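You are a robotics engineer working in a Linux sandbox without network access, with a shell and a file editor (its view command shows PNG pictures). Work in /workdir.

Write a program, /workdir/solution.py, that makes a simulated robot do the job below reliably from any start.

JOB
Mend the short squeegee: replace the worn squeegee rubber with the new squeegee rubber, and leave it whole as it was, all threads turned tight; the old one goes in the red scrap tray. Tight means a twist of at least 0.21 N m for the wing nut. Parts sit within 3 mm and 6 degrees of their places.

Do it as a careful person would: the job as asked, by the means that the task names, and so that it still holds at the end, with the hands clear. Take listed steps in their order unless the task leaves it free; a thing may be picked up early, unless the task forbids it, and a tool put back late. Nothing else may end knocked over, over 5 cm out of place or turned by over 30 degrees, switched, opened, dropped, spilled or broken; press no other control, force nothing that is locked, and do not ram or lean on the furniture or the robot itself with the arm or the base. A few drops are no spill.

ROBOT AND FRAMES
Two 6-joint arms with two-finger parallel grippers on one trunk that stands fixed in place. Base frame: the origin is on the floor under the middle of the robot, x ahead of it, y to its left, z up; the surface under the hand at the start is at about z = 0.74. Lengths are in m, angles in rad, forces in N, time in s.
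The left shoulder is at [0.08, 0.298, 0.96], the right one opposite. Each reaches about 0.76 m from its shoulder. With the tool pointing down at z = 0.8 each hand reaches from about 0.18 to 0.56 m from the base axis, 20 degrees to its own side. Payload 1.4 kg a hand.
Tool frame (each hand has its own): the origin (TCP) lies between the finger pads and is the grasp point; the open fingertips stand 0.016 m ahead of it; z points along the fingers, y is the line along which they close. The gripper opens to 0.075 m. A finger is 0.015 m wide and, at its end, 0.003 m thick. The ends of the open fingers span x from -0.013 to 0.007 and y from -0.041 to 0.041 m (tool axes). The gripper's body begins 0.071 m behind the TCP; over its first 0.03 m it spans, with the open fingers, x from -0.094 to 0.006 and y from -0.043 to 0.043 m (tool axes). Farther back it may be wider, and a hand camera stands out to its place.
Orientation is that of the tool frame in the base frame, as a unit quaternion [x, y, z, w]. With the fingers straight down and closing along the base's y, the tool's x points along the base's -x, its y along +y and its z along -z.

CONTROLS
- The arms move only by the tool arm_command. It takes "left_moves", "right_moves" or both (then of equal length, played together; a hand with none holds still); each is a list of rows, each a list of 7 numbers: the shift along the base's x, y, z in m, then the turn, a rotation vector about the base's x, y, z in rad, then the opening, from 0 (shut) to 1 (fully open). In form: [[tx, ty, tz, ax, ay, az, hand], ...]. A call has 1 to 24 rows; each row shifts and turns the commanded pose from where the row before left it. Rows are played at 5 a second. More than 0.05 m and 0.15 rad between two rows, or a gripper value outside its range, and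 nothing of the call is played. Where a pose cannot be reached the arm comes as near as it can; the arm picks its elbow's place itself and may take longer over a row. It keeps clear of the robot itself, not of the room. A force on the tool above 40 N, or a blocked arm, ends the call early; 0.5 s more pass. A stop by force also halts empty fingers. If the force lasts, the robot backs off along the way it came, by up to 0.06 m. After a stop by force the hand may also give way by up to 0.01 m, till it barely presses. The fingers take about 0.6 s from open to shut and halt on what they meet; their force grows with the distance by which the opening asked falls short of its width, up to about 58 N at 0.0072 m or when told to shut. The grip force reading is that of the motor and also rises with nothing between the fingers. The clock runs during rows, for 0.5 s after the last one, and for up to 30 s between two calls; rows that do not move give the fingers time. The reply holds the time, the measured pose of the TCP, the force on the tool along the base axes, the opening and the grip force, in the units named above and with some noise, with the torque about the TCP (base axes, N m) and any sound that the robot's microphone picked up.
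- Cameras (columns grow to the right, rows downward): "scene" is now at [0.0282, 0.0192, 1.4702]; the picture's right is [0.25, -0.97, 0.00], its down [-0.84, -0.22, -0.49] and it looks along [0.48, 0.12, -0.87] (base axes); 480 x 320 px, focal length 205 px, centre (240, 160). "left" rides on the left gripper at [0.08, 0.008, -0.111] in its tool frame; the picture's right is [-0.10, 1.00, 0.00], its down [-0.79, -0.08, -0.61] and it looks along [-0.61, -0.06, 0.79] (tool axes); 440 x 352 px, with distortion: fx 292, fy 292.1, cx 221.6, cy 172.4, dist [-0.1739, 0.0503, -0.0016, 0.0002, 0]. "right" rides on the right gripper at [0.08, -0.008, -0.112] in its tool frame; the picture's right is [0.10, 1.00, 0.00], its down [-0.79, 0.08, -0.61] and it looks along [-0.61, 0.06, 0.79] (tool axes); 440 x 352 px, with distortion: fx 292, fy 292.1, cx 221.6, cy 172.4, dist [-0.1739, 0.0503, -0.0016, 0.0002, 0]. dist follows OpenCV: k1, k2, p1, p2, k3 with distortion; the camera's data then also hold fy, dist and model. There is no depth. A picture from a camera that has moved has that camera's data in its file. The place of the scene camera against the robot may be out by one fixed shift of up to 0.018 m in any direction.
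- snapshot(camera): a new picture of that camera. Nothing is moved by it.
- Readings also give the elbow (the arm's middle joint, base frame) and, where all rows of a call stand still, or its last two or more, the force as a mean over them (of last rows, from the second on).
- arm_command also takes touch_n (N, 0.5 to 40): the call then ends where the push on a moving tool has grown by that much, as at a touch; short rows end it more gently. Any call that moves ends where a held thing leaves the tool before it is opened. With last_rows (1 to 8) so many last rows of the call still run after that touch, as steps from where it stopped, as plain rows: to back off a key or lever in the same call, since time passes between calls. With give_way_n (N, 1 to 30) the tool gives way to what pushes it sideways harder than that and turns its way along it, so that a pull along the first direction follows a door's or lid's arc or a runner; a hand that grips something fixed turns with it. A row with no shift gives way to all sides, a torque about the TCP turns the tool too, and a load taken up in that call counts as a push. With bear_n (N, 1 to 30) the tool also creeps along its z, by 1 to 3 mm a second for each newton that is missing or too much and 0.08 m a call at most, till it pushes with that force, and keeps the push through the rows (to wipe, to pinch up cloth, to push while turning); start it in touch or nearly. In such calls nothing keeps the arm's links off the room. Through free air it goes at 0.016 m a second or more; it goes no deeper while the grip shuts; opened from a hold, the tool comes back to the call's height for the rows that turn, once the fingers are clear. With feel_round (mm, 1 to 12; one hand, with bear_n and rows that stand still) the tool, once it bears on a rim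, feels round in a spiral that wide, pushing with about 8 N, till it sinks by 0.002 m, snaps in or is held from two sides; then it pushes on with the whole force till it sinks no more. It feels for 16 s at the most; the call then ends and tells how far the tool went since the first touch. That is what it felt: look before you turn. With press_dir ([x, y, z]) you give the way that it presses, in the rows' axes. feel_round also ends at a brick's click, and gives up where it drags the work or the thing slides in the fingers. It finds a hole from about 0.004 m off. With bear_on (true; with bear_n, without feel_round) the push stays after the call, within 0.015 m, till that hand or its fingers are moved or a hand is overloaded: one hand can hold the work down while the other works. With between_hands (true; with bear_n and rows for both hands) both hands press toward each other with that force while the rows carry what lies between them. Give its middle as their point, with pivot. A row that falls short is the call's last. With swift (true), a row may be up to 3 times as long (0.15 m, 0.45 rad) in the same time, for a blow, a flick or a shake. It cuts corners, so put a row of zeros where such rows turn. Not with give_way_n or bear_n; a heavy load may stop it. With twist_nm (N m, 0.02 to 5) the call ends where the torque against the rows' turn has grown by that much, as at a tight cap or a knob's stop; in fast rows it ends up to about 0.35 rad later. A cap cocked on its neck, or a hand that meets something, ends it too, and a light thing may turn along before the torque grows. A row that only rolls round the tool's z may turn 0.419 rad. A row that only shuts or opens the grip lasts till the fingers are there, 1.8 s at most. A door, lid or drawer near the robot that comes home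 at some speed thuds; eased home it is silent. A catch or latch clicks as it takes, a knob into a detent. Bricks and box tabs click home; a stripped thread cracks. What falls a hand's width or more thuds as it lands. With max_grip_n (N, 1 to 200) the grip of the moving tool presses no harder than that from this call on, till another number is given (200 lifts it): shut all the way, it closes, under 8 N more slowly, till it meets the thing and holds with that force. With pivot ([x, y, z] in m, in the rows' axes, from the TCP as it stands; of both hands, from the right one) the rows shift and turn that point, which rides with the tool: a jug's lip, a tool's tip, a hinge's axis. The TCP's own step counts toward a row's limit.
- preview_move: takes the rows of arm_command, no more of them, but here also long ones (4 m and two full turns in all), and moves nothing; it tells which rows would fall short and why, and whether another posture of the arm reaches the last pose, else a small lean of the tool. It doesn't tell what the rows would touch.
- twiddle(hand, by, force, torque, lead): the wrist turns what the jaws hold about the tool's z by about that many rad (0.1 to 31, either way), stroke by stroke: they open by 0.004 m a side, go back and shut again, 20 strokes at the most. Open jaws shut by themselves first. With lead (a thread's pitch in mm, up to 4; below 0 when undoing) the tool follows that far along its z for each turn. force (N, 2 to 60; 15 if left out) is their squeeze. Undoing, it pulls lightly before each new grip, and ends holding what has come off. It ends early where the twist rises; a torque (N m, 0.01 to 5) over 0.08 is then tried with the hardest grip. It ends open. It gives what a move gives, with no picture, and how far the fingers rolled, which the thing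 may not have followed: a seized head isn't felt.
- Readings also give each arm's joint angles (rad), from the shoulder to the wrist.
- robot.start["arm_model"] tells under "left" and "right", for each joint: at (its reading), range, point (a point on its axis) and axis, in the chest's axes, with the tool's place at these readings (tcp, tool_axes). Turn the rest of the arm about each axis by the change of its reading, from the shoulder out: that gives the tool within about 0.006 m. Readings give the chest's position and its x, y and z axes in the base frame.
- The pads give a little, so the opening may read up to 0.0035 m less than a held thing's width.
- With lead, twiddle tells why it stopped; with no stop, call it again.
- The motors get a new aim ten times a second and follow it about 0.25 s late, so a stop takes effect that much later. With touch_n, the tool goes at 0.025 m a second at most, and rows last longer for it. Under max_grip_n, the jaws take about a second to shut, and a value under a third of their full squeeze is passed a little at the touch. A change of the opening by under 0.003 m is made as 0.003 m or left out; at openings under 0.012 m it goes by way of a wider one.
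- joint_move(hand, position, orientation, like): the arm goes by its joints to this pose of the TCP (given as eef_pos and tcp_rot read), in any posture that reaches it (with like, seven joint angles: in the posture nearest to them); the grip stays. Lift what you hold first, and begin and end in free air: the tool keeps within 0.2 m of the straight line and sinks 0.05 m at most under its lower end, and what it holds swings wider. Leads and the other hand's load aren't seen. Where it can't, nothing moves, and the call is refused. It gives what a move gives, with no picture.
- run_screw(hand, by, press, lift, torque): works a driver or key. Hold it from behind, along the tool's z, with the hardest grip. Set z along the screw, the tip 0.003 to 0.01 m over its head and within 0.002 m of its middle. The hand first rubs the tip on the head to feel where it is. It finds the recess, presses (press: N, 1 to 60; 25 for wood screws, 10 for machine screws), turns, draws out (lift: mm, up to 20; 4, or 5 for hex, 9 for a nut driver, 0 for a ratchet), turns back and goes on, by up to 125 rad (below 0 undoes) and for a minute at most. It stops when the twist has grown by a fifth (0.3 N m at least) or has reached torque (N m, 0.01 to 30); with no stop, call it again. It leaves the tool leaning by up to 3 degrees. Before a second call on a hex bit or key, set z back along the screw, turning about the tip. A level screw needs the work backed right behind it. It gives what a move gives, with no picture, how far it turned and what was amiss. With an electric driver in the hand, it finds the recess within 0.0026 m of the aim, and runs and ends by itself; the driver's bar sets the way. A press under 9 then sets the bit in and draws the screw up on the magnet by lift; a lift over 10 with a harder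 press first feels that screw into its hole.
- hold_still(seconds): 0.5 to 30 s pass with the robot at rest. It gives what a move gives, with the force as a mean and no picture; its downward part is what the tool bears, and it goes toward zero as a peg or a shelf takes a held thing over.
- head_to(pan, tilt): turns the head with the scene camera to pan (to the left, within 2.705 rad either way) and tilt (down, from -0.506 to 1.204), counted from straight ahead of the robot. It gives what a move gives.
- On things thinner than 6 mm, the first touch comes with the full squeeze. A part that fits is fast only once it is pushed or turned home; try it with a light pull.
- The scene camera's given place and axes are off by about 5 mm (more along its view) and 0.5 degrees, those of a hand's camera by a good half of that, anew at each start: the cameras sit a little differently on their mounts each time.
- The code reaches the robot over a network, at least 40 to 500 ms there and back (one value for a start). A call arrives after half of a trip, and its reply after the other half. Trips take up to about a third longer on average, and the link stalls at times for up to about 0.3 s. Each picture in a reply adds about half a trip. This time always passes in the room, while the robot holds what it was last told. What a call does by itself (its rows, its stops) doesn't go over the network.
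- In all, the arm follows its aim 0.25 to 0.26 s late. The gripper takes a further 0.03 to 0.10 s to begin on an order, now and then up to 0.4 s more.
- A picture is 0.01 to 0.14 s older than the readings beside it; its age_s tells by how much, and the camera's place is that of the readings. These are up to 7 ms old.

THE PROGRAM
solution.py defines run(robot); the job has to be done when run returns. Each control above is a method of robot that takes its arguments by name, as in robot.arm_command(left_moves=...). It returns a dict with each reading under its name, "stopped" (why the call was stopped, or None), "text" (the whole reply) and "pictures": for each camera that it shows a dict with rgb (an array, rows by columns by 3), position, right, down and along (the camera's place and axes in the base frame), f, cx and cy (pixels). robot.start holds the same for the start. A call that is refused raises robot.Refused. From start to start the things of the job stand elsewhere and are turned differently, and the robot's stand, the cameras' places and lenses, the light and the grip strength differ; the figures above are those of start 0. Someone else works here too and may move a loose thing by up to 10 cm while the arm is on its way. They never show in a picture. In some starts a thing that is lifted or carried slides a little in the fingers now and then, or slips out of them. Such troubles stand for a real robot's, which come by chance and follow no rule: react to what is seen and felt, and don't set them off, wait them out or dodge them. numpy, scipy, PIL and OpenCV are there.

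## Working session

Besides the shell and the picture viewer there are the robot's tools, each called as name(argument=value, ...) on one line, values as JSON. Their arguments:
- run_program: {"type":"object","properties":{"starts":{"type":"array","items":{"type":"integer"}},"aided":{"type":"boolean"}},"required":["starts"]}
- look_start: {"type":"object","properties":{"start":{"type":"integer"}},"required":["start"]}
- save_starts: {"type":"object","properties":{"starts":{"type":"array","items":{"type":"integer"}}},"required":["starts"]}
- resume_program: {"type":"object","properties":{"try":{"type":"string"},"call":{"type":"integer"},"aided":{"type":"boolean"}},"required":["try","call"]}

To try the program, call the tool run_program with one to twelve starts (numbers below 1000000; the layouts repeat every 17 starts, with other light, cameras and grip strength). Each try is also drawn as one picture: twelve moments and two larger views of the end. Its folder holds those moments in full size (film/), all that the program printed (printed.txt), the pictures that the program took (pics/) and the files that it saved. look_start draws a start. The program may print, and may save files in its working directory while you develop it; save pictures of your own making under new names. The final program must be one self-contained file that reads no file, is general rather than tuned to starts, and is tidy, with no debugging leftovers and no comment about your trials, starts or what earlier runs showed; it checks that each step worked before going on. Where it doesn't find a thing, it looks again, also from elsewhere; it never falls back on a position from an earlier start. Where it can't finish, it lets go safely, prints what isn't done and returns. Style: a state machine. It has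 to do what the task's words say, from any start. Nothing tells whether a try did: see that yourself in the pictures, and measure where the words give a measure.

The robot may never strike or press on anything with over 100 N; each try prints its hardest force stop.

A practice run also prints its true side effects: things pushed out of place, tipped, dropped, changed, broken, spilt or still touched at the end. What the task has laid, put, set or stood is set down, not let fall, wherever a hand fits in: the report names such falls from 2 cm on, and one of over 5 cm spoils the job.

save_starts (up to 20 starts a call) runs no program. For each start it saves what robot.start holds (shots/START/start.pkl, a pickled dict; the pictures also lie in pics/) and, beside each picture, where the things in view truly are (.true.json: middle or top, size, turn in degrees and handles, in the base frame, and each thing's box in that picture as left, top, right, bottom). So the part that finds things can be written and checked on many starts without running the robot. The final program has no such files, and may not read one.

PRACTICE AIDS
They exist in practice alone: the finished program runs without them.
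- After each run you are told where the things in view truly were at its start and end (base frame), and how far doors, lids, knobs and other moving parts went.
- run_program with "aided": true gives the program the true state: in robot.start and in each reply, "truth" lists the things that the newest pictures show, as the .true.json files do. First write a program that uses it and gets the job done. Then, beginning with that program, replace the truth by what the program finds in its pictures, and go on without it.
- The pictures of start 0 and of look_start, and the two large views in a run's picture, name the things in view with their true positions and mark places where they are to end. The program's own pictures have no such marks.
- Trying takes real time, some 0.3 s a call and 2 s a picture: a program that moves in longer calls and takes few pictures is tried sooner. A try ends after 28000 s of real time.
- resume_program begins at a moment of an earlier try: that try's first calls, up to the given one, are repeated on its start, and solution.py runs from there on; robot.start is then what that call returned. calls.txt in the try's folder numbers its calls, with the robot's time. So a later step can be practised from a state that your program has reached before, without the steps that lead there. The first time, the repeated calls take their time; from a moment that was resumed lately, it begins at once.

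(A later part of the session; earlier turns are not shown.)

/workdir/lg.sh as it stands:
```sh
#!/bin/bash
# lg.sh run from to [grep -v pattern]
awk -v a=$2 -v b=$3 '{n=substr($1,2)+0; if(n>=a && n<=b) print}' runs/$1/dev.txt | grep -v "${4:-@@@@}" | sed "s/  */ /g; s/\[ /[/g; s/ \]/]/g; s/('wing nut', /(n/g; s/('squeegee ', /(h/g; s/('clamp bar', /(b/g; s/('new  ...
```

```bash
cd /workdir && ./lg.sh $(ls runs | tail -1) 0 2000 "follow"; tail -5 runs/$(ls runs | tail -1)/dev.txt | cut -c1-200
```

```text
[584] === STATE fit_bar -1 clock 0 pics 0 real 0
[587] look l [3.03 -6.09 67.61] miss [-3.03 6.09 2.39 0.35 -0.09 1.84] F [4.8 -2.1 0.7] w 0.0748 [(new[493,60,759],-90,3),(b[459,71,753],-90,0),(h[529,60,767],-90,0)]
[589] look l [6.29 -2.5 66.04] miss [-6.29 2.5 3.96 -0.44 0.12 -0.71] F [-1.5 1.6 -3.] w 0.0748 [(new[493,60,759],-90,3),(b[459,71,753],-90,0),(h[529,60,767],-90,0)]
[589] studs (-1,1): [0.04 -0.41] 0.09 fit 0.56
[591] look l [-35.63 -1.49 94.6] miss [-0.89 0.44 5.4 -0.11 -1.06 1.15] F [6.2 -3.4 0.5] w 0.0748 [(new[493,60,759],-90,3),(b[459,71,753],-90,0),(h[529,60,767],-90,0)]
[594] look l [-50.31 41.9 50.91] miss [-0.99 -1.28 -4.04 -0.51 0.36 -0.53] F [0. 0.7 2.4] w 0.0376 [(new[493,60,759],-90,3),(b[459,71,753],-90,0),(h[529,60,767],-90,0)]
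[594] the clamp bar is 12 mm from where it was
[598] look l [-44.94 39.79 41.15] miss [-1.01 -0.77 -4.47 -0.61 0.19 -0.51] F [-0.5 -1. 1.5] w 0.0376 [(new[493,60,759],-90,3),(b[459,71,753],-90,0),(h[529,60,767],-90,0)]
[598] the clamp bar is 8 mm from where it was
[602] look l [-43.13 34.54 36.58] miss [-2.74 -2.88 -3.78 -0.48 0.35 -0.15] F [0.1 0. 2.4] w 0.0376 [(new[493,60,759],-90,3),(b[459,71,753],-90,0),(h[529,60,767],-90,0)]
[604] look l [-45.71 31.94 17.] miss [-0.46 -1.91 -1.71 -0.61 0.13 -0.03] F [-1.2 2.24 3.63] w 0.0376 [(new[493,60,759],-90,6),(b[459,71,753],-90,0),(h[529,60,767],-90,0)]
[606] look l [-45.41 31.77 16.38] miss [-0.76 -2.15 -12.8 -0.74 0.02 -0.33] F [-6.76 4.34 22.88] w 0.0374 [(new[493,60,759],-90,7),(b[459,71,753],-90,0),(h[529,60,767],-90,0)]
[610] look l [-45.92 12.2 31.36] miss [-0.3 -0.25 -4.46 0.14 0.14 0.16] F [-0.7 0.5 2.1] w 0.0055 [(new[493,60,759],-90,7),(b[459,71,753],-90,0),(h[529,60,767],-90,0)]
[621] look l [-42.86 11.41 101.61] miss [-3.36 0.65 -1.61 0.52 0.55 1.07] F [-7.6 5.3 -1.3] w 0.075 [(new[493,60,759],-90,7),(b[459,73,753],-90,0),(h[529,60,767],-90,0)]
[624] look l [-47.93 35.76 39.22] miss [-0.03 -0.43 -3.57 -0.37 0.19 -0.63] F [-1.5 -0.1 1.3] w 0.0381 [(new[493,60,759],-90,7),(b[459,73,753],-90,0),(h[529,60,767],-90,0)]
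[626] look l [-46.08 35.14 16.7] miss [-0.02 -0.38 -1.17 -0.51 0.01 -0.37] F [-0.87 -0.16 3.96] w 0.0378 [(new[493,60,759],-90,7),(b[459,73,753],-90,0),(h[529,60,767],-90,0)]
[628] look l [-45.99 35.13 16.2] miss [-0.18 -4.16 -13.27 -0.63 -0.07 -0.42] F [-2.9 2.28 24.78] w 0.0376 [(new[493,60,760],-90,9),(b[459,73,753],-90,0),(h[529,60,767],-90,0)]
[632] look l [-45.14 13.07 29.17] miss [-1.18 -0.44 -3.65 0.04 0.13 0.38] F [-0.5 0.9 1.7] w 0.0059 [(new[493,60,759],-90,7),(b[459,73,753],-90,0),(h[529,60,767],-90,0)]
[642] look l [-42.76 10.54 101.9] miss [-3.55 2.1 -1.9 0.72 0.39 1.19] F [-7.9 4.4 -1.6] w 0.075 [(new[493,60,759],-90,7),(b[459,73,753],-90,0),(h[529,60,767],-90,0)]
[645] look l [-47.31 36.68 38.76] miss [-0.55 -0.47 -3.13 -0.67 -0.07 -0.58] F [-1.2 0. 1.4] w 0.0381 [(new[493,60,759],-90,7),(b[459,73,753],-90,0),(h[529,60,767],-90,0)]
[647] look l [-45.27 38.54 18.08] miss [-0.66 -0.52 -1.55 -0.25 0.33 -0.05] F [-0.55 0.02 1.98] w 0.0381 [(new[493,60,759],-90,7),(b[459,73,753],-90,0),(h[529,60,767],-90,0)]
[649] look l [-45.54 38.46 16.09] miss [-0.53 -7.03 -13.16 -1.23 0.29 -0.45] F [-6.07 4.99 23.12] w 0.0376 [(new[493,60,760],-90,10),(b[459,73,753],-90,0),(h[529,60,767],-90,0)]
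[653] look l [-45.36 11.43 29.45] miss [-0.95 1.77 -3.82 -0.04 0.03 0.32] F [-0.8 -0.4 3.] w 0.0059 [(new[493,60,759],-90,7),(b[459,73,753],-90,0),(h[529,60,767],-90,0)]
[664] look l [-44.47 11.55 100.93] miss [-1.84 1.66 -0.93 0.51 0.48 0.98] F [-6.9 5. -0.3] w 0.0748 [(new[493,60,759],-90,7),(b[459,75,753],-90,0),(h[529,60,767],-90,0)]
[667] look l [-47.63 37.31 39.49] miss [-0.05 -0.39 -4.22 -0.54 0.1 -0.5] F [-1.1 0.6 2.2] w 0.0378 [(new[493,60,759],-90,7),(b[459,75,753],-90,0),(h[529,60,767],-90,0)]
[669] look l [-45.3 36.18 16.7] miss [-0.51 -0.35 -1.4 -0.23 -0.01 -0.28] F [-4.24 0.99 4.01] w 0.0376 [(new[493,60,759],-90,7),(b[459,75,753],-90,0),(h[529,60,767],-90,0)]
[671] look l [-45.39 36.01 16.03] miss [-0.69 -3.32 -13.59 -0.44 -0.2 -0.42] F [-6.19 3.64 24.77] w 0.0374 [(new[493,60,760],-90,10),(b[459,75,753],-90,0),(h[529,60,767],-90,0)]
[675] look l [-46.12 13.84 28.31] miss [-0.17 0.82 -3. -0.07 -0.05 0.24] F [-2.8 0.9 1.2] w 0.0055 [(new[494,60,759],-90,7),(b[459,75,753],-90,0),(h[529,60,767],-90,0)]
[686] look l [-43.52 12.94 101.6] miss [-2.7 1.72 -1.6 0.67 0.48 1.01] F [-7.3 5.1 -0.4] w 0.0748 [(new[494,60,759],-90,7),(b[459,76,753],-90,0),(h[529,60,767],-90,0)]
[686] put the clamp bar back: the clamp bar could not be taken
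[686] === STATE fit_bar -1 clock 971.3 pics 25 real 176
[688] look l [-1.93 -5.04 70.51] miss [1.93 5.04 -0.51 0.16 -0.74 1.64] F [-6.9 3. 0.6] w 0.0748 [(new[494,60,759],-90,7),(b[459,76,753],-90,0),(h[529,60,767],-90,0)]
[690] look l [6.71 -3.53 69.43] miss [-6.71 3.53 0.57 -0.13 0.14 -0.92] F [-9.5 5.7 -0.7] w 0.0748 [(new[494,60,759],-90,7),(b[459,76,753],-90,0),(h[529,60,767],-90,0)]
[690] studs (-1,1): [-0.3 -0.52] -0.11 fit 0.55
[693] look l [-46.69 38.45 38.35] miss [-0.67 -0.58 -3.68 -0.66 0.15 -0.85] F [-1.5 -0.1 2.2] w 0.0376 [(new[494,60,759],-90,7),(b[459,76,753],-90,0),(h[529,60,767],-90,0)]
[695] look l [-45.41 36.53 16.81] miss [-0.47 -2.42 -2.49 -0.39 0.04 -0.41] F [-1.32 0.78 3.72] w 0.0376 [(new[493,60,760],-90,8),(b[459,76,753],-90,0),(h[529,60,767],-90,0)]
[697] look l [-45.32 36.45 16.36] miss [-0.62 -2.95 -13.99 -0.61 -0.27 -0.44] F [-6.71 4.05 25.96] w 0.0372 [(new[493,60,760],-90,10),(b[459,76,753],-90,0),(h[529,60,767],-90,0)]
[701] look l [-45.31 14.06 29.45] miss [-0.85 1.45 -4. 0.2 -0.01 0.45] F [-0.9 1.1 1.7] w 0.0055 [(new[494,60,759],-90,7),(b[459,76,753],-90,0),(h[529,60,767],-90,0)]
[712] look l [-43.19 13.77 101.99] miss [-2.91 1.74 -1.99 0.54 0.25 0.75] F [-1.3 1.3 1.1] w 0.0748 [(new[494,60,759],-90,7),(b[459,76,753],-90,0),(h[529,60,767],-90,0)]
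[715] look l [-46.24 37.72 38.83] miss [-0.91 0.32 -4.47 -0.85 -0.02 -0.57] F [-1.6 0.3 2.1] w 0.0378 [(new[494,60,759],-90,7),(b[459,76,753],-90,0),(h[529,60,767],-90,0)]
[717] look l [-46.29 37.99 16.82] miss [0.62 -1.45 -1.88 -0.31 -0.14 -0.19] F [-2.13 -0.09 3.62] w 0.0378 [(new[493,60,760],-90,8),(b[459,76,753],-90,0),(h[529,60,767],-90,0)]
[719] look l [-46.21 37.84 15.97] miss [0.42 -3.77 -13.37 -0.42 -0.38 -0.31] F [-6.75 3.45 24.52] w 0.0374 [(new[493,60,760],-90,11),(b[459,76,753],-90,0),(h[529,60,767],-90,0)]
[723] look l [-45.03 16.03 29.72] miss [-1.08 -0.08 -4.34 0.17 0.12 0.23] F [-1.9 1.6 1.9] w 0.0057 [(new[494,60,759],-90,0),(b[459,76,753],-90,0),(h[529,60,767],-90,0)]
[733] look l [-43.03 13.98 101.96] miss [-2.97 1.97 -1.96 0.5 0.26 0.78] F [-7.8 5.5 -1.1] w 0.0746 [(new[494,60,759],-90,0),(b[460,77,753],-90,0),(h[529,60,767],-90,0)]
[736] look l [-45.27 38.08 32.38] miss [-0.32 -0.17 -3.52 -0.57 0.09 -0.58] F [-1. -0.5 1.8] w 0.0376 [(new[494,60,759],-90,0),(b[460,77,753],-90,0),(h[529,60,767],-90,0)]
[738] look l [-45.04 38.34 17.22] miss [-0.26 -1.09 -0.65 -0.69 -0.02 -0.06] F [-3.02 0.98 1.34] w 0.0376 [(new[494,60,759],-90,7),(b[460,77,753],-90,0),(h[529,60,767],-90,0)]
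[740] look l [-45.14 38.18 16.03] miss [-0.58 -2.7 -13.35 -0.52 0.19 -0.09] F [-3.69 1.89 23.34] w 0.0372 [(new[493,59,760],-90,10),(b[459,77,753],-90,0),(h[529,60,767],-90,0)]
[744] look l [-44.95 16.54 30.04] miss [-1.12 1.07 -4.26 0.21 0.15 0.24] F [-0.2 -0.1 1.6] w 0.0053 [(new[494,59,759],-90,7),(b[459,77,753],-90,0),(h[529,60,767],-90,0)]
[755] look l [-42.88 15.83 100.31] miss [-3.08 1.79 -0.31 0.55 0.34 0.9] F [-7.8 4.6 -1.8] w 0.0748 [(new[494,59,759],-90,7),(b[460,78,753],-90,0),(h[529,60,767],-90,0)]
[758] look l [-46.33 39.86 38.51] miss [-0.88 -0.09 -3.92 -0.57 0.03 -0.76] F [-0.1 -0.1 1.9] w 0.0378 [(new[494,59,759],-90,7),(b[460,78,753],-90,0),(h[529,60,767],-90,0)]
[760] look l [-46.85 40.12 16.52] miss [1.19 -1.42 -1.39 -0.54 -0.36 -0.15] F [-6.41 2.2 4.75] w 0.0376 [(new[493,59,760],-90,10),(b[460,78,753],-90,0),(h[529,60,767],-90,0)]
[762] look l [-46.62 39.99 15.79] miss [0.76 -3.52 -12.77 -0.43 -0.12 -0.21] F [-2.49 1.5 23.42] w 0.0374 [(new[493,59,760],-90,11),(b[460,78,753],-90,0),(h[529,60,767],-90,0)]
[766] look l [-45.16 17.49 30.41] miss [-0.88 0.79 -4.64 0.07 0.06 0.07] F [-0.2 -0.3 2.1] w 0.0055 [(new[493,59,760],-90,11),(b[460,78,753],-90,0),(h[529,60,767],-90,0)]
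[777] look l [-44.13 16.53 101.31] miss [-1.89 1.77 -1.31 0.55 0.21 1.06] F [-8.3 4.4 -2.1] w 0.0748 [(new[494,59,759],-90,0),(b[460,79,753],-90,0),(h[529,60,767],-90,0)]
[780] look l [-45.23 39.95 33.61] miss [-0.47 -0.8 -4.46 -0.69 0.07 -0.62] F [-3.5 1.1 1.] w 0.0376 [(new[494,59,759],-90,0),(b[460,79,753],-90,0),(h[529,60,767],-90,0)]
[782] look l [-45.77 39.72 16.95] miss [0.58 -1.11 -0.03 -0.48 -0.28 -0.22] F [-5.29 1.89 2.34] w 0.0376 [(new[494,59,759],-90,7),(b[460,79,753],-90,0),(h[529,60,767],-90,0)]
[784] look l [-45.85 39.65 16.18] miss [0.02 -3.15 -13.87 -0.33 0.12 -0.09] F [-2.53 1.75 24.5] w 0.0372 [(new[493,59,760],-90,10),(b[460,79,753],-90,0),(h[529,60,767],-90,0)]
[788] look l [-44.98 18.86 29.74] miss [-1.06 0.01 -3.86 0.09 0.1 0.24] F [-0.1 0.6 2.8] w 0.0055 [(new[494,59,759],-90,7),(b[460,79,753],-90,0),(h[529,60,767],-90,0)]
[799] look l [-44.02 17.69 102.06] miss [-1.95 1.19 -2.06 0.76 0.21 0.9] F [-8.4 2.9 -1.5] w 0.075 [(new[494,59,759],-90,7),(b[460,79,753],-90,0),(h[529,60,767],-90,0)]
[802] look l [-46.98 41.06 38.03] miss [-0.23 -0.69 -3.47 -0.64 0.2 -0.69] F [-1.1 0.2 2.2] w 0.0381 [(new[494,59,759],-90,7),(b[460,79,753],-90,0),(h[529,60,767],-90,0)]
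[804] look l [-46.83 40.57 16.82] miss [1.27 -1.59 -1.79 -0.52 -0.37 -0.52] F [-3.54 1.08 3.37] w 0.0378 [(new[493,59,760],-90,9),(b[460,79,753],-90,0),(h[529,60,767],-90,0)]
[806] look l [-46.71 40.44 16.14] miss [0.97 -3.17 -13.19 -0.56 -0.46 -0.56] F [-3.11 1.77 23.74] w 0.0376 [(new[493,59,760],-90,10),(b[460,79,753],-90,0),(h[529,60,767],-90,0)]
[810] look l [-46.24 17.43 29.58] miss [0.16 1.71 -3.83 0.05 0.09 0.23] F [-0.4 -0.2 2.] w 0.0059 [(new[494,59,759],-90,7),(b[460,79,753],-90,0),(h[529,60,767],-90,0)]
[821] look l [-42.91 17.09 101.14] miss [-3.13 2.06 -1.14 0.64 0.4 0.95] F [-7.9 4.2 0.] w 0.075 [(new[494,59,759],-90,7),(b[460,80,753],-90,0),(h[529,60,767],-90,0)]
[821] put the clamp bar back: the clamp bar could not be taken
[821] === STATE fit_bar -1 clock 1157.7 pics 57 real 412
[823] look l [-0.85 -4.35 65.39] miss [0.85 4.35 4.61 0.08 -1.23 1.5] F [3.7 -2.4 0.5] w 0.075 [(new[494,59,759],-90,7),(b[460,80,753],-90,0),(h[529,60,767],-90,0)]
[825] look l [7.04 -2.26 67.51] miss [-7.04 2.26 2.49 -0.44 0.34 -1.1] F [5.8 -2.1 0.4] w 0.075 [(new[494,59,759],-90,7),(b[460,80,753],-90,0),(h[529,60,767],-90,0)]
[825] studs (-1,1): [-0.43 -0.5] -0.13 fit 0.54
[828] look l [-45.8 42.48 39.16] miss [-1.53 -1.49 -4.32 -0.75 -0.02 -0.75] F [-2.1 1.2 1.8] w 0.0381 [(new[494,59,759],-90,7),(b[460,80,753],-90,0),(h[529,60,767],-90,0)]
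[830] look l [-45.44 41.47 16.82] miss [-0.2 -3.1 -1.82 -0.45 0.12 -0.86] F [-1.31 0.83 4.6] w 0.0378 [(new[494,59,760],-90,8),(b[460,80,753],-90,0),(h[529,60,767],-90,0)]
[832] look l [-45.31 41.46 16.36] miss [-0.51 -3.74 -13.54 -0.8 -0.09 -0.76] F [-5.74 4.45 25.2] w 0.0376 [(new[493,59,760],-90,10),(b[460,80,753],-90,0),(h[529,60,767],-90,0)]
[836] look l [-46.02 18.9 30.14] miss [0.06 1. -4.14 0.15 0.1 0.24] F [-1.3 0.9 1.2] w 0.0059 [(new[494,59,759],-90,7),(b[460,80,753],-90,0),(h[529,60,767],-90,0)]
[847] look l [-43.3 18.6 101.5] miss [-2.58 1.31 -1.5 0.81 0.42 0.84] F [-8.1 3.4 -1.8] w 0.075 [(new[494,59,759],-90,7),(b[460,80,753],-90,0),(h[529,60,767],-90,0)]
[850] look l [-46.89 42.83 38.21] miss [-0.39 -1.01 -3.37 -0.74 0.1 -0.72] F [-2.7 0.5 0.7] w 0.0381 [(new[494,59,759],-90,7),(b[460,80,753],-90,0),(h[529,60,767],-90,0)]
[852] look l [-44.87 40.54 16.9] miss [-0.71 -1.78 -2.35 -0.34 -0.02 -0.53] F [-2.1 1.13 3.81] w 0.0381 [(new[494,59,760],-90,8),(b[460,80,753],-90,0),(h[529,60,767],-90,0)]
[854] look l [-44.85 40.61 16.43] miss [-0.96 -1.97 -13.49 -0.29 0.32 -0.5] F [-2.39 1.74 23.46] w 0.0376 [(new[493,59,760],-90,10),(b[460,80,753],-90,0),(h[529,60,767],-90,0)]
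[858] look l [-44.74 21.22 29.37] miss [-1.18 -0.41 -3.15 -0.08 0.03 0.17] F [1.2 -0.2 1.3] w 0.0059 [(new[494,59,759],-90,7),(b[460,80,753],-90,0),(h[529,60,767],-90,0)]
[869] look l [-43.58 20.32 101.58] miss [-2.25 0.51 -1.58 0.59 0.4 0.44] F [-4.1 2.8 -1.3] w 0.0748 [(new[494,59,759],-90,7),(b[460,81,753],-90,0),(h[529,60,767],-90,0)]
[872] look l [-46.45 41.4 38.58] miss [-0.74 0.31 -4.1 -0.73 0.11 -0.61] F [-2. 0.2 0.7] w 0.0378 [(new[494,59,759],-90,7),(b[460,81,753],-90,0),(h[529,60,767],-90,0)]
[874] look l [-46.83 41.85 16.62] miss [1.2 -1.27 -1.85 -0.45 -0.23 -0.72] F [-0.46 -0.45 3.64] w 0.0378 [(new[493,59,760],-90,10),(b[460,81,753],-90,0),(h[529,60,767],-90,0)]
[876] look l [-46.58 41.9 16.04] miss [0.77 -2.32 -12.87 -0.35 -0.14 -0.65] F [-5.97 2.68 24.39] w 0.0374 [(new[493,59,760],-90,10),(b[460,81,753],-90,0),(h[529,60,767],-90,0)]
[880] look l [-45.04 20.28 30.6] miss [-0.92 1.26 -4.54 0.13 0.21 0.02] F [-0.5 0.6 1.5] w 0.0057 [(new[494,59,759],-90,7),(b[460,81,753],-90,0),(h[529,60,767],-90,0)]
[891] look l [-42.76 20.1 102.15] miss [-3.14 1.46 -2.15 0.5 0.24 0.81] F [-8.2 5.6 -1.5] w 0.075 [(new[494,59,759],-90,7),(b[460,82,753],-90,0),(h[529,60,767],-90,0)]
[894] look l [-46.88 43.62 38.63] miss [-0.52 -1.22 -3.57 -0.81 0.05 -0.62] F [-2.5 1.2 1.7] w 0.0381 [(new[494,59,759],-90,7),(b[460,82,753],-90,0),(h[529,60,767],-90,0)]
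[896] look l [-45.04 41.94 16.95] miss [-0.5 -1.55 -1.69 -0.47 -0.07 -0.82] F [-6.14 2.19 3.69] w 0.0378 [(new[494,59,760],-90,7),(b[460,82,753],-90,0),(h[529,60,767],-90,0)]
[898] look l [-45.25 41.67 16.04] miss [-0.46 -1.54 -13.07 -0.3 0.13 -0.71] F [-1.91 0.92 23.75] w 0.0376 [(new[494,59,760],-90,11),(b[460,82,753],-90,0),(h[529,60,767],-90,0)]
[902] look l [-45.46 22.18 30.32] miss [-0.46 0.07 -4.21 0.12 0.22 0.07] F [-0.2 -0.3 2.5] w 0.0059 [(new[494,59,759],-90,7),(b[460,82,753],-90,0),(h[529,60,767],-90,0)]
[913] look l [-43.66 21.68 101.65] miss [-2.18 0.6 -1.65 0.57 0.1 0.64] F [-7.6 4.6 -0.7] w 0.075 [(new[494,59,759],-90,7),(b[460,83,753],-90,0),(h[529,60,767],-90,0)]
[916] look l [-46.69 42.78 39.11] miss [-0.58 0.03 -4.28 -0.91 0.18 -0.74] F [-0.2 0.1 2.1] w 0.0381 [(new[494,59,759],-90,7),(b[460,83,753],-90,0),(h[529,60,767],-90,0)]
[918] look l [-46.9 43.68 16.41] miss [1.36 -1.13 -1.62 -0.38 -0.12 -0.54] F [-2.67 0.05 4.85] w 0.0378 [(new[493,59,760],-90,10),(b[460,83,753],-90,0),(h[529,60,767],-90,0)]
[920] look l [-46.59 43.64 16.02] miss [0.79 -2.51 -12.76 -0.46 -0.3 -0.63] F [-7.1 3. 24.43] w 0.0374 [(new[493,59,760],-90,10),(b[460,83,753],-90,0),(h[529,60,767],-90,0)]
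[924] look l [-44.89 23.61 31.11] miss [-1. -0.42 -4.82 0.09 0.28 -0.12] F [0.3 1.1 1.7] w 0.0059 [(new[494,59,759],-90,7),(b[460,83,753],-90,0),(h[529,60,767],-90,0)]
[935] look l [-42.47 21.39 101.09] miss [-3.37 1.83 -1.09 0.46 0.28 0.54] F [-1.5 1.8 0.1] w 0.0746 [(new[494,59,759],-90,7),(b[460,83,753],-90,0),(h[529,60,767],-90,0)]
[938] look l [-46.02 43.82 39.43] miss [-1.32 -0.09 -4.45 -0.86 0.13 -0.76] F [-1.1 -1.2 2.1] w 0.0376 [(new[494,59,759],-90,7),(b[460,83,753],-90,0),(h[529,60,767],-90,0)]
< truncated lines 96-155 >
...b[460,93,753],-90,0),(h[529,60,767],-90,0)]
[1170] look l [-46.88 50.55 16.41] miss [1.42 -1.5 -2.04 -0.8 -0.11 -0.65] F [-2.3 0.27 5.26] w 0.0378 [(new[494,59,760],-90,8),(b[460,93,753],-90,0),(h[529,60,767],-90,0)]
[1172] look l [-46.88 50.68 15.91] miss [1.29 1.03 -12.41 0.12 -0.2 -0.46] F [-2.91 -0.24 24.55] w 0.0376 [(new[494,59,760],-90,10),(b[460,93,753],-90,0),(h[529,60,767],-90,0)]
[1176] look l [-44.49 32.52 29.61] miss [-1.37 1.18 -3.23 -0.24 0.15 -0.39] F [-0.4 0.2 1.3] w 0.0059 [(new[494,59,759],-90,7),(b[460,93,753],-90,0),(h[529,60,767],-90,0)]
[1188] look l [-44.36 32.93 102.] miss [-1.4 0.8 -2. 0.52 0.26 0.31] F [1.1 -0.8 0.3] w 0.075 [(new[494,59,759],-90,7),(b[460,94,753],-90,0),(h[529,60,767],-90,0)]
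[1191] look l [-45.65 51.87 34.33] miss [0.02 -0.51 -3.51 -1.03 -0.12 -1.37] F [-2.6 0. 2.4] w 0.0381 [(new[494,59,759],-90,7),(b[460,94,753],-90,0),(h[529,60,767],-90,0)]
[1193] look l [-45.85 51.56 16.27] miss [0.27 -0.59 -2.89 -0.56 -0.01 -0.67] F [-0.05 -0.56 6.81] w 0.0378 [(new[494,59,760],-90,10),(b[460,94,753],-90,0),(h[529,60,767],-90,0)]
[1195] look l [-45.67 51.61 15.71] miss [0.03 1.06 -12.16 -0.06 0.2 -0.59] F [-3.54 -0.25 25.68] w 0.0376 [(new[494,59,760],-90,11),(b[460,94,753],-90,0),(h[529,60,767],-90,0)]
[1199] look l [-45.59 34.11 30.42] miss [-0.19 0.46 -4.02 -0.15 0.06 -0.32] F [-0.9 0. 2.] w 0.0059 [(new[494,59,759],-90,7),(b[460,94,753],-90,0),(h[529,60,767],-90,0)]
[1210] look l [-43.86 33.77 101.92] miss [-1.86 0.83 -1.92 0.55 0.1 0.18] F [-3.5 1.2 -0.1] w 0.0746 [(new[494,59,759],-90,7),(b[461,94,753],-90,0),(h[529,60,767],-90,0)]
[1213] look l [-46.07 52.49 34.96] miss [0.4 -0.43 -3.78 -1.1 0.16 -1.36] F [0. -0.5 1.8] w 0.0376 [(new[494,59,759],-90,7),(b[461,94,753],-90,0),(h[529,60,767],-90,0)]
[1215] look l [-46. 51.98 16.47] miss [0.67 -1.7 -2.86 -0.75 -0.29 -0.75] F [-0.36 -0.39 6.67] w 0.0374 [(new[494,59,760],-90,7),(b[461,94,753],-90,0),(h[529,60,767],-90,0)]
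[1217] look l [-46.11 51.99 15.68] miss [0.64 1.21 -12.3 -0.42 -0.28 -0.68] F [-5.21 0.57 26.06] w 0.0372 [(new[494,59,760],-90,11),(b[460,94,753],-90,0),(h[529,60,767],-90,0)]
[1221] look l [-45.71 35.01 31.26] miss [-0.07 0.3 -4.72 -0.23 -0.02 -0.48] F [0.2 0.5 2.6] w 0.0053 [(new[495,59,759],-90,0),(b[460,94,753],-90,0),(h[529,60,767],-90,0)]
[1232] look l [-44.32 34.58 101.62] miss [-1.4 0.75 -1.62 0.55 0.15 0.25] F [-6.2 3.5 -1.1] w 0.0746 [(new[495,59,759],-90,0),(b[460,95,753],-90,0),(h[529,60,767],-90,0)]
[1232] put the clamp bar back: the clamp bar could not be taken
[1232] === STATE fit_bar -1 clock 1724.4 pics 153 real 1175
[1234] look l [1.11 -3.53 69.89] miss [-1.11 3.53 0.11 0.33 -1.49 0.75] F [-8.8 5. -1.1] w 0.0746 [(new[495,59,759],-90,0),(b[460,95,753],-90,0),(h[529,60,767],-90,0)]
[1236] look l [4.49 -2.46 64.39] miss [-4.49 2.46 5.61 -1. -0.18 -1.54] F [-0.9 0.8 -3.] w 0.0746 [(new[495,59,759],-90,0),(b[460,95,753],-90,0),(h[529,60,767],-90,0)]
[1236] studs (-1,1): [-0.54 -0.28] -0.06 fit 0.56
[1239] look l [-44.91 55.4 32.26] miss [-0.37 -1.92 -3.71 -1.12 -0.04 -1.31] F [-0.5 0.6 1.6] w 0.0376 [(new[495,59,759],-90,0),(b[460,95,753],-90,0),(h[529,60,767],-90,0)]
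[1241] look l [-46.05 54.74 16.2] miss [0.67 -1.83 -2.87 -0.83 -0.08 -0.96] F [-3.05 1.49 7.11] w 0.0374 [(new[494,59,760],-90,9),(b[460,95,753],-90,0),(h[529,60,767],-90,0)]
[1243] look l [-45.87 54.8 15.63] miss [0.21 -0.74 -11.89 -0.78 0.1 -1.02] F [-6.57 2.43 23.54] w 0.0372 [(new[494,59,760],-90,10),(b[460,95,753],-90,0),(h[529,60,767],-90,0)]
[1247] look l [-45.83 35.92 30.54] miss [0.06 0.16 -3.84 -0.2 0.08 -0.36] F [-0.4 -0.1 1.9] w 0.0051 [(new[494,59,759],-90,7),(b[460,95,753],-90,0),(h[529,60,767],-90,0)]
[1258] look l [-44.86 35.42 101.68] miss [-0.89 0.7 -1.68 0.46 0.01 0.03] F [-7. 4.5 -0.3] w 0.0746 [(new[494,59,759],-90,7),(b[460,96,753],-90,0),(h[529,60,767],-90,0)]
[1261] look l [-44.48 54.02 29.87] miss [0.39 0.54 -4.17 -0.95 0.04 -1.34] F [1.1 0.6 2.] w 0.0376 [(new[494,59,759],-90,7),(b[460,96,753],-90,0),(h[529,60,767],-90,0)]
[1263] look l [-46.54 55.7 16.] miss [0.95 -1.48 -1.41 -0.82 -0.17 -0.76] F [1.89 -1.46 6.97] w 0.0374 [(new[494,59,760],-90,10),(b[460,96,753],-90,0),(h[529,60,767],-90,0)]
[1265] look l [-46.36 55.74 15.64] miss [0.62 -0.95 -11.9 -0.3 -0.16 -0.56] F [-3.26 0.62 23.68] w 0.0372 [(new[494,59,760],-90,11),(b[460,96,753],-90,0),(h[529,60,767],-90,0)]
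[1269] look l [-44.85 36.83 31.33] miss [-0.96 -0.08 -4.73 -0.19 0.06 -0.58] F [-0.7 0.5 2.2] w 0.0053 [(new[495,59,759],-90,0),(b[460,96,753],-90,0),(h[529,60,767],-90,0)]
[1280] look l [-43.44 35.49 101.64] miss [-2.3 1.3 -1.64 0.36 0.03 -0.01] F [-3.1 1.9 0.6] w 0.075 [(new[495,59,759],-90,0),(b[460,97,753],-90,0),(h[529,60,767],-90,0)]
[1283] look l [-44.89 55.54 32.51] miss [-0.56 -0.55 -3.81 -1.09 -0.1 -1.18] F [0. 0.1 1.9] w 0.0381 [(new[495,59,759],-90,0),(b[460,97,753],-90,0),(h[529,60,767],-90,0)]
[1285] look l [-47.35 55.48 16.16] miss [1.95 -0.74 -2.23 -0.77 -0.12 -0.7] F [-0.95 -0.05 5.29] w 0.0378 [(new[494,59,760],-90,10),(b[460,97,753],-90,0),(h[529,60,767],-90,0)]
[1287] look l [-47.02 55.5 15.86] miss [1.25 -0.14 -12.37 -0.22 -0.26 -0.88] F [-7.1 1.94 24.32] w 0.0374 [(new[494,59,760],-90,10),(b[460,97,753],-90,0),(h[529,60,767],-90,0)]
[1291] look l [-45.84 36.39 30.57] miss [-0.02 1.17 -3.95 -0.25 -0.02 -0.28] F [-0.7 0. 1.7] w 0.0059 [(new[494,59,759],-90,7),(b[460,97,753],-90,0),(h[529,60,767],-90,0)]
[1302] look l [-44.2 36.4 101.8] miss [-1.58 1.2 -1.8 0.5 -0.06 0.21] F [-7.5 4.8 -1.6] w 0.075 [(new[494,59,759],-90,7),(b[460,97,753],-90,0),(h[529,60,767],-90,0)]
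[1305] look l [-43.67 57.32 29.18] miss [-0.45 -1.16 -3.35 -0.84 0.1 -1.2] F [-0.3 0.3 2.1] w 0.0381 [(new[494,59,759],-90,7),(b[460,97,753],-90,0),(h[529,60,767],-90,0)]
[1307] look l [-44.63 57.71 16.86] miss [-0.89 -1.44 -2.02 -0.91 -0.08 -0.61] F [-0.4 0.28 3.8] w 0.0381 [(new[494,59,760],-90,7),(b[460,97,753],-90,0),(h[529,60,767],-90,0)]
[1309] look l [-44.79 57.68 16.03] miss [-0.81 -1.31 -12.25 -0.7 0.34 -0.62] F [-5. 1.84 24.07] w 0.0376 [(new[494,59,760],-90,10),(b[460,97,753],-90,0),(h[529,60,767],-90,0)]
[1313] look l [-45.31 37.74 31.27] miss [-0.51 0.67 -4.53 -0.14 -0.04 -0.53] F [0.3 -0.3 1.2] w 0.0059 [(new[494,59,759],-90,7),(b[460,97,753],-90,0),(h[529,60,767],-90,0)]
[1324] look l [-44.41 37.8 102.07] miss [-1.39 0.65 -2.07 0.54 0.2 0.17] F [-7.6 3.9 -0.6] w 0.075 [(new[494,59,759],-90,7),(b[461,98,753],-90,0),(h[529,60,767],-90,0)]
[1327] look l [-44.01 57.6 29.63] miss [-0.02 -0.9 -3.97 -0.96 0.12 -1.32] F [-0.3 -0.4 2.4] w 0.0381 [(new[494,59,759],-90,7),(b[461,98,753],-90,0),(h[529,60,767],-90,0)]
[1329] look l [-46.07 57.1 16.54] miss [0.48 -0.5 -1.8 -0.7 -0.27 -0.67] F [-0.57 0. 4.19] w 0.0378 [(new[494,59,760],-90,10),(b[460,98,753],-90,0),(h[529,60,767],-90,0)]
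[1331] look l [-45.78 57.15 15.97] miss [0.05 -0.17 -12.19 -0.6 -0.07 -0.73] F [-6.56 2.23 25.04] w 0.0374 [(new[494,59,760],-90,10),(b[460,98,753],-90,0),(h[529,60,767],-90,0)]
[1335] look l [-44.99 38.2 31.18] miss [-0.82 0.81 -4.47 -0.07 0.23 -0.26] F [-0.6 -0.4 1.7] w 0.0059 [(new[494,59,759],-90,7),(b[460,98,753],-90,0),(h[529,60,767],-90,0)]
[1346] look l [-44.39 37.87 101.75] miss [-1.36 1.19 -1.75 0.45 -0.03 0.19] F [-8. 4.4 -1.3] w 0.075 [(new[494,59,759],-90,7),(b[461,99,753],-90,0),(h[529,60,767],-90,0)]
[1349] look l [-43.75 59.49 29.13] miss [-0.38 -1.34 -3.33 -1.04 0.08 -1.34] F [-0.9 -0.1 2.] w 0.0381 [(new[494,59,759],-90,7),(b[461,99,753],-90,0),(h[529,60,767],-90,0)]
[1351] look l [-46.14 58.98 16.09] miss [0.61 -0.99 -1.42 -0.67 -0.13 -0.5] F [2.02 -1. 6.78] w 0.0378 [(new[494,59,760],-90,10),(b[461,99,753],-90,0),(h[529,60,767],-90,0)]
[1353] look l [-45.95 58.98 15.65] miss [0.25 -0.73 -11.78 -0.57 0.12 -0.51] F [-1.77 0.48 22.26] w 0.0376 [(new[494,59,760],-90,11),(b[461,99,753],-90,0),(h[529,60,767],-90,0)]
[1357] look l [-44.96 39.13 30.25] miss [-0.8 1.02 -3.62 -0.13 -0.1 -0.4] F [-0.1 -0.1 1.] w 0.0059 [(new[494,59,759],-90,7),(b[461,99,753],-90,0),(h[529,60,767],-90,0)]
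[1369] look l [-43.76 39.06 103.02] miss [-1.98 1.12 -3.02 0.35 0.05 0.22] F [-7.5 3.9 -1.9] w 0.075 [(new[494,59,759],-90,7),(b[461,100,753],-90,0),(h[529,60,767],-90,0)]
[1369] put the clamp bar back: the clamp bar could not be taken
[1369] === STATE fit_bar -1 clock 1913.1 pics 185 real 1420
[1371] look l [4.35 -4.2 68.93] miss [-4.35 4.2 1.07 0.43 -1.03 0.53] F [-7.9 5.1 0.2] w 0.075 [(new[494,59,759],-90,7),(b[461,100,753],-90,0),(h[529,60,767],-90,0)]
[1373] look l [5.14 -2.74 63.2] miss [-5.14 2.74 6.8 -0.95 -0.11 -1.52] F [7.8 -3.1 -0.5] w 0.075 [(new[494,59,759],-90,7),(b[461,100,753],-90,0),(h[529,60,767],-90,0)]
[1373] studs (-1,1): [-0.44 -0.45] -0.22 fit 0.55
[1376] look l [-42.66 60.59 30.49] miss [-1.37 -2.14 -4.81 -1.22 0.32 -1.67] F [0.6 -0.4 2.] w 0.0381 [(new[494,59,759],-90,7),(b[461,100,753],-90,0),(h[529,60,767],-90,0)]
[1378] look l [-46.48 60.04 16.14] miss [0.87 -1.63 -1.5 -0.79 -0.24 -0.56] F [0.4 -0.55 6.31] w 0.0378 [(new[494,59,760],-90,10),(b[461,100,753],-90,0),(h[529,60,767],-90,0)]
[1380] look l [-46.3 60. 15.55] miss [0.62 -1.35 -11.76 -0.64 0.14 -0.6] F [-3.4 1.62 25.57] w 0.0376 [(new[494,59,760],-90,11),(b[461,100,753],-90,0),(h[529,60,767],-90,0)]
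[1384] look l [-45.21 39.78 30.99] miss [-0.56 0.72 -4.35 -0.09 -0.01 -0.49] F [-0.9 0.2 2.2] w 0.0059 [(new[495,59,759],-90,0),(b[461,100,753],-90,0),(h[529,60,767],-90,0)]
[1395] look l [-45.02 38.22 102.17] miss [-0.74 2.32 -2.17 0.51 0.09 0.09] F [-0.8 1.7 0.3] w 0.0746 [(new[495,59,759],-90,0),(b[461,101,753],-90,0),(h[530,60,767],-90,0)]
[1398] look l [-44.82 59.42 32.45] miss [-0.68 -0.37 -3.33 -0.92 -0.01 -1.5] F [-0.9 0.4 1.9] w 0.0376 [(new[495,59,759],-90,0),(b[461,101,753],-90,0),(h[530,60,767],-90,0)]
[1400] look l [-46.99 59.53 16.12] miss [1.63 -0.92 -2.64 -0.68 -0.03 -0.72] F [-2.09 0.18 6.42] w 0.0374 [(new[494,59,760],-90,10),(b[461,101,753],-90,0),(h[530,60,767],-90,0)]
[1402] look l [-46.74 59.56 15.79] miss [0.99 0.09 -12. -0.33 -0.07 -0.75] F [-6.73 1.54 24.9] w 0.0372 [(new[494,59,760],-90,10),(b[461,101,753],-90,0),(h[530,60,767],-90,0)]
[1406] look l [-45.5 40.67 29.78] miss [-0.32 0.81 -3.27 -0.11 -0.16 -0.4] F [0.3 -0.4 2.4] w 0.0053 [(new[494,59,759],-90,7),(b[461,101,753],-90,0),(h[530,60,767],-90,0)]
[1418] look l [-43.66 39.96 101.75] miss [-2.15 1.53 -1.75 0.35 0.27 -0.03] F [-6.2 3.8 -0.2] w 0.075 [(new[494,59,759],-90,7),(b[461,101,753],-90,0),(h[530,60,767],-90,0)]
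[1421] look l [-43.76 61.05 30.11] miss [-0.44 -1.07 -3.94 -0.8 0.1 -1.2] F [-0.2 0. 2.2] w 0.0381 [(new[494,59,759],-90,7),(b[461,101,753],-90,0),(h[530,60,767],-90,0)]
[1423] look l [-46.67 62.15 16.43] miss [1.18 -1.99 -1.48 -0.9 -0.19 -0.68] F [-1.78 0.59 4.03] w 0.0378 [(new[494,59,760],-90,9),(b[461,101,753],-90,0),(h[530,60,767],-90,0)]
[1425] look l [-46.47 62.12 15.62] miss [0.78 -1.88 -11.77 -0.86 -0.11 -0.72] F [-4.48 1.22 23.43] w 0.0376 [(new[494,59,760],-90,10),(b[461,101,753],-90,0),(h[530,60,767],-90,0)]
[1429] look l [-45.13 41.95 30.92] miss [-0.66 0.3 -4.18 -0.21 -0.09 -0.52] F [0.1 0.7 2.3] w 0.0059 [(new[494,59,759],-90,7),(b[461,101,753],-90,0),(h[530,60,767],-90,0)]
[1440] look l [-43.72 41.52 102.28] miss [-2.02 0.77 -2.28 0.46 0.26 -0.07] F [1.2 0.6 1.] w 0.0746 [(new[494,59,759],-90,7),(b[461,102,753],-90,0),(h[530,60,767],-90,0)]
[1443] look l [-43.48 61.04 30.58] miss [-0.61 -0.29 -4.74 -0.87 0.13 -1.33] F [0.1 0.4 1.7] w 0.0376 [(new[494,59,759],-90,7),(b[461,102,753],-90,0),(h[530,60,767],-90,0)]
[1445] look l [-46.91 62. 15.95] miss [1.38 -1.33 -1.08 -0.81 -0.16 -0.69] F [1.32 -1.04 6.91] w 0.0374 [(new[494,59,760],-90,10),(b[461,102,753],-90,0),(h[530,60,767],-90,0)]
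[1447] look l [-46.68 62.02 15.56] miss [0.95 -1.1 -11.82 -0.44 -0.19 -0.63] F [-3.42 0.42 24.16] w 0.0372 [(new[494,59,760],-90,11),(b[461,102,753],-90,0),(h[530,60,767],-90,0)]
[1451] look l [-46.07 42.06 30.7] miss [0.29 0.84 -4.05 -0.05 -0.15 -0.55] F [-1.5 1.6 1.3] w 0.0051 [(new[495,59,759],-90,0),(b[461,102,753],-90,0),(h[530,60,767],-90,0)]
[1463] look l [-44.29 41.63 103.3] miss [-1.46 1.3 -3.3 0.62 0.28 0.2] F [-7.7 3.9 -0.5] w 0.075 [(new[495,59,759],-90,0),(b[461,103,753],-90,0),(h[530,60,767],-90,0)]
[1466] look l [-45.07 61.99 33.16] miss [-0.33 -0.31 -4.31 -0.74 0.24 -1.29] F [-0.3 -0.2 2.2] w 0.0381 [(new[495,59,759],-90,0),(b[461,103,753],-90,0),(h[530,60,767],-90,0)]
[1468] look l [-47.04 63.74 16.33] miss [1.69 -0.82 -2.48 -0.52 -0.46 -0.71] F [-5.22 0.86 5.77] w 0.0378 [(new[494,59,760],-90,10),(b[461,103,753],-90,0),(h[530,60,767],-90,0)]
[1470] look l [-46.84 63.73 15.88] miss [1.14 -1.12 -11.69 -0.46 -0.27 -0.94] F [-3.75 1.18 24.59] w 0.0374 [(new[494,59,760],-90,10),(b[461,103,753],-90,0),(h[530,60,767],-90,0)]
[1474] look l [-45.57 42.98 31.59] miss [-0.2 1.37 -4.82 -0.15 -0.1 -0.44] F [-0.2 0.1 2.1] w 0.0059 [(new[494,59,759],-90,7),(b[461,103,753],-90,0),(h[530,60,767],-90,0)]
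[1486] look l [-44.14 44.55 102.38] miss [-1.63 -0.16 -2.38 0.33 0.02 0.15] F [-7.3 3.2 -1.5] w 0.075 [(new[494,59,759],-90,7),(b[461,105,753],-90,0),(h[530,60,767],-90,0)]
[1489] look l [-44.1 64.29 30.03] miss [0.08 -0.31 -4.23 -1.08 0.18 -1.38] F [-0.8 0.3 1.6] w 0.0381 [(new[494,59,759],-90,7),(b[461,105,753],-90,0),(h[530,60,767],-90,0)]
[1491] look l [-46.59 65.05 16.44] miss [1.08 -1.17 -1.51 -0.58 -0.37 -0.84] F [-1.52 -0.15 4.96] w 0.0378 [(new[494,59,760],-90,10),(b[461,105,753],-90,0),(h[530,60,767],-90,0)]
[1493] look l [-46.36 65.08 15.64] miss [0.68 -0.9 -11.96 -0.29 -0.07 -0.8] F [-4.73 1.48 24.71] w 0.0374 [(new[494,59,760],-90,11),(b[461,105,753],-90,0),(h[530,60,767],-90,0)]
[1497] look l [-45.34 45.51 31.3] miss [-0.43 0.8 -4.53 0. 0.14 -0.48] F [-0.4 0. 1.7] w 0.0059 [(new[494,59,759],-90,7),(b[461,105,753],-90,0),(h[530,60,767],-90,0)]
[1509] look l [-43.72 45.83 101.51] miss [-2.01 0.53 -1.51 0.46 0.23 -0.03] F [-1.4 0.2 0.3] w 0.075 [(new[494,59,759],-90,7),(b[461,106,753],-90,0),(h[530,60,767],-90,0)]
[1509] put the clamp bar back: the clamp bar could not be taken
[1509] not done: put the clamp bar back; put the wing nuts back; tighten the wing nuts; check the mended squeegee
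[1510] === END given_up clock 2107.6 pics 217 real 1680 {('unscrew_nut',-1): 1,('fit_new',-1): 2,('fit_bar',-1): 8}
[1497]    look l  [-45.34  45.51  31.3 ] miss [-0.43  0.8  -4.53  0.    0.14 -0.48] F [-0.4  0.   1.7] w 0.0059 [('new squee', [494, 59, 759], -90, 7), ('clamp bar', [461, 105, 753], -90, 0), ('squeeg
[1509]    look l  [-43.72  45.83 101.51] miss [-2.01  0.53 -1.51  0.46  0.23 -0.03] F [-1.4  0.2  0.3] w 0.075 [('new squee', [494, 59, 759], -90, 7), ('clamp bar', [461, 106, 753], -90, 0), ('squeege
[1509] put the clamp bar back: the clamp bar could not be taken
[1509] not done: put the clamp bar back; put the wing nuts back; tighten the wing nuts; check the mended squeegee
[1510] === END given_up clock 2107.6 pics 217 real 1680 {('unscrew_nut', -1): 1, ('fit_new', -1): 2, ('fit_bar', -1): 8}
```

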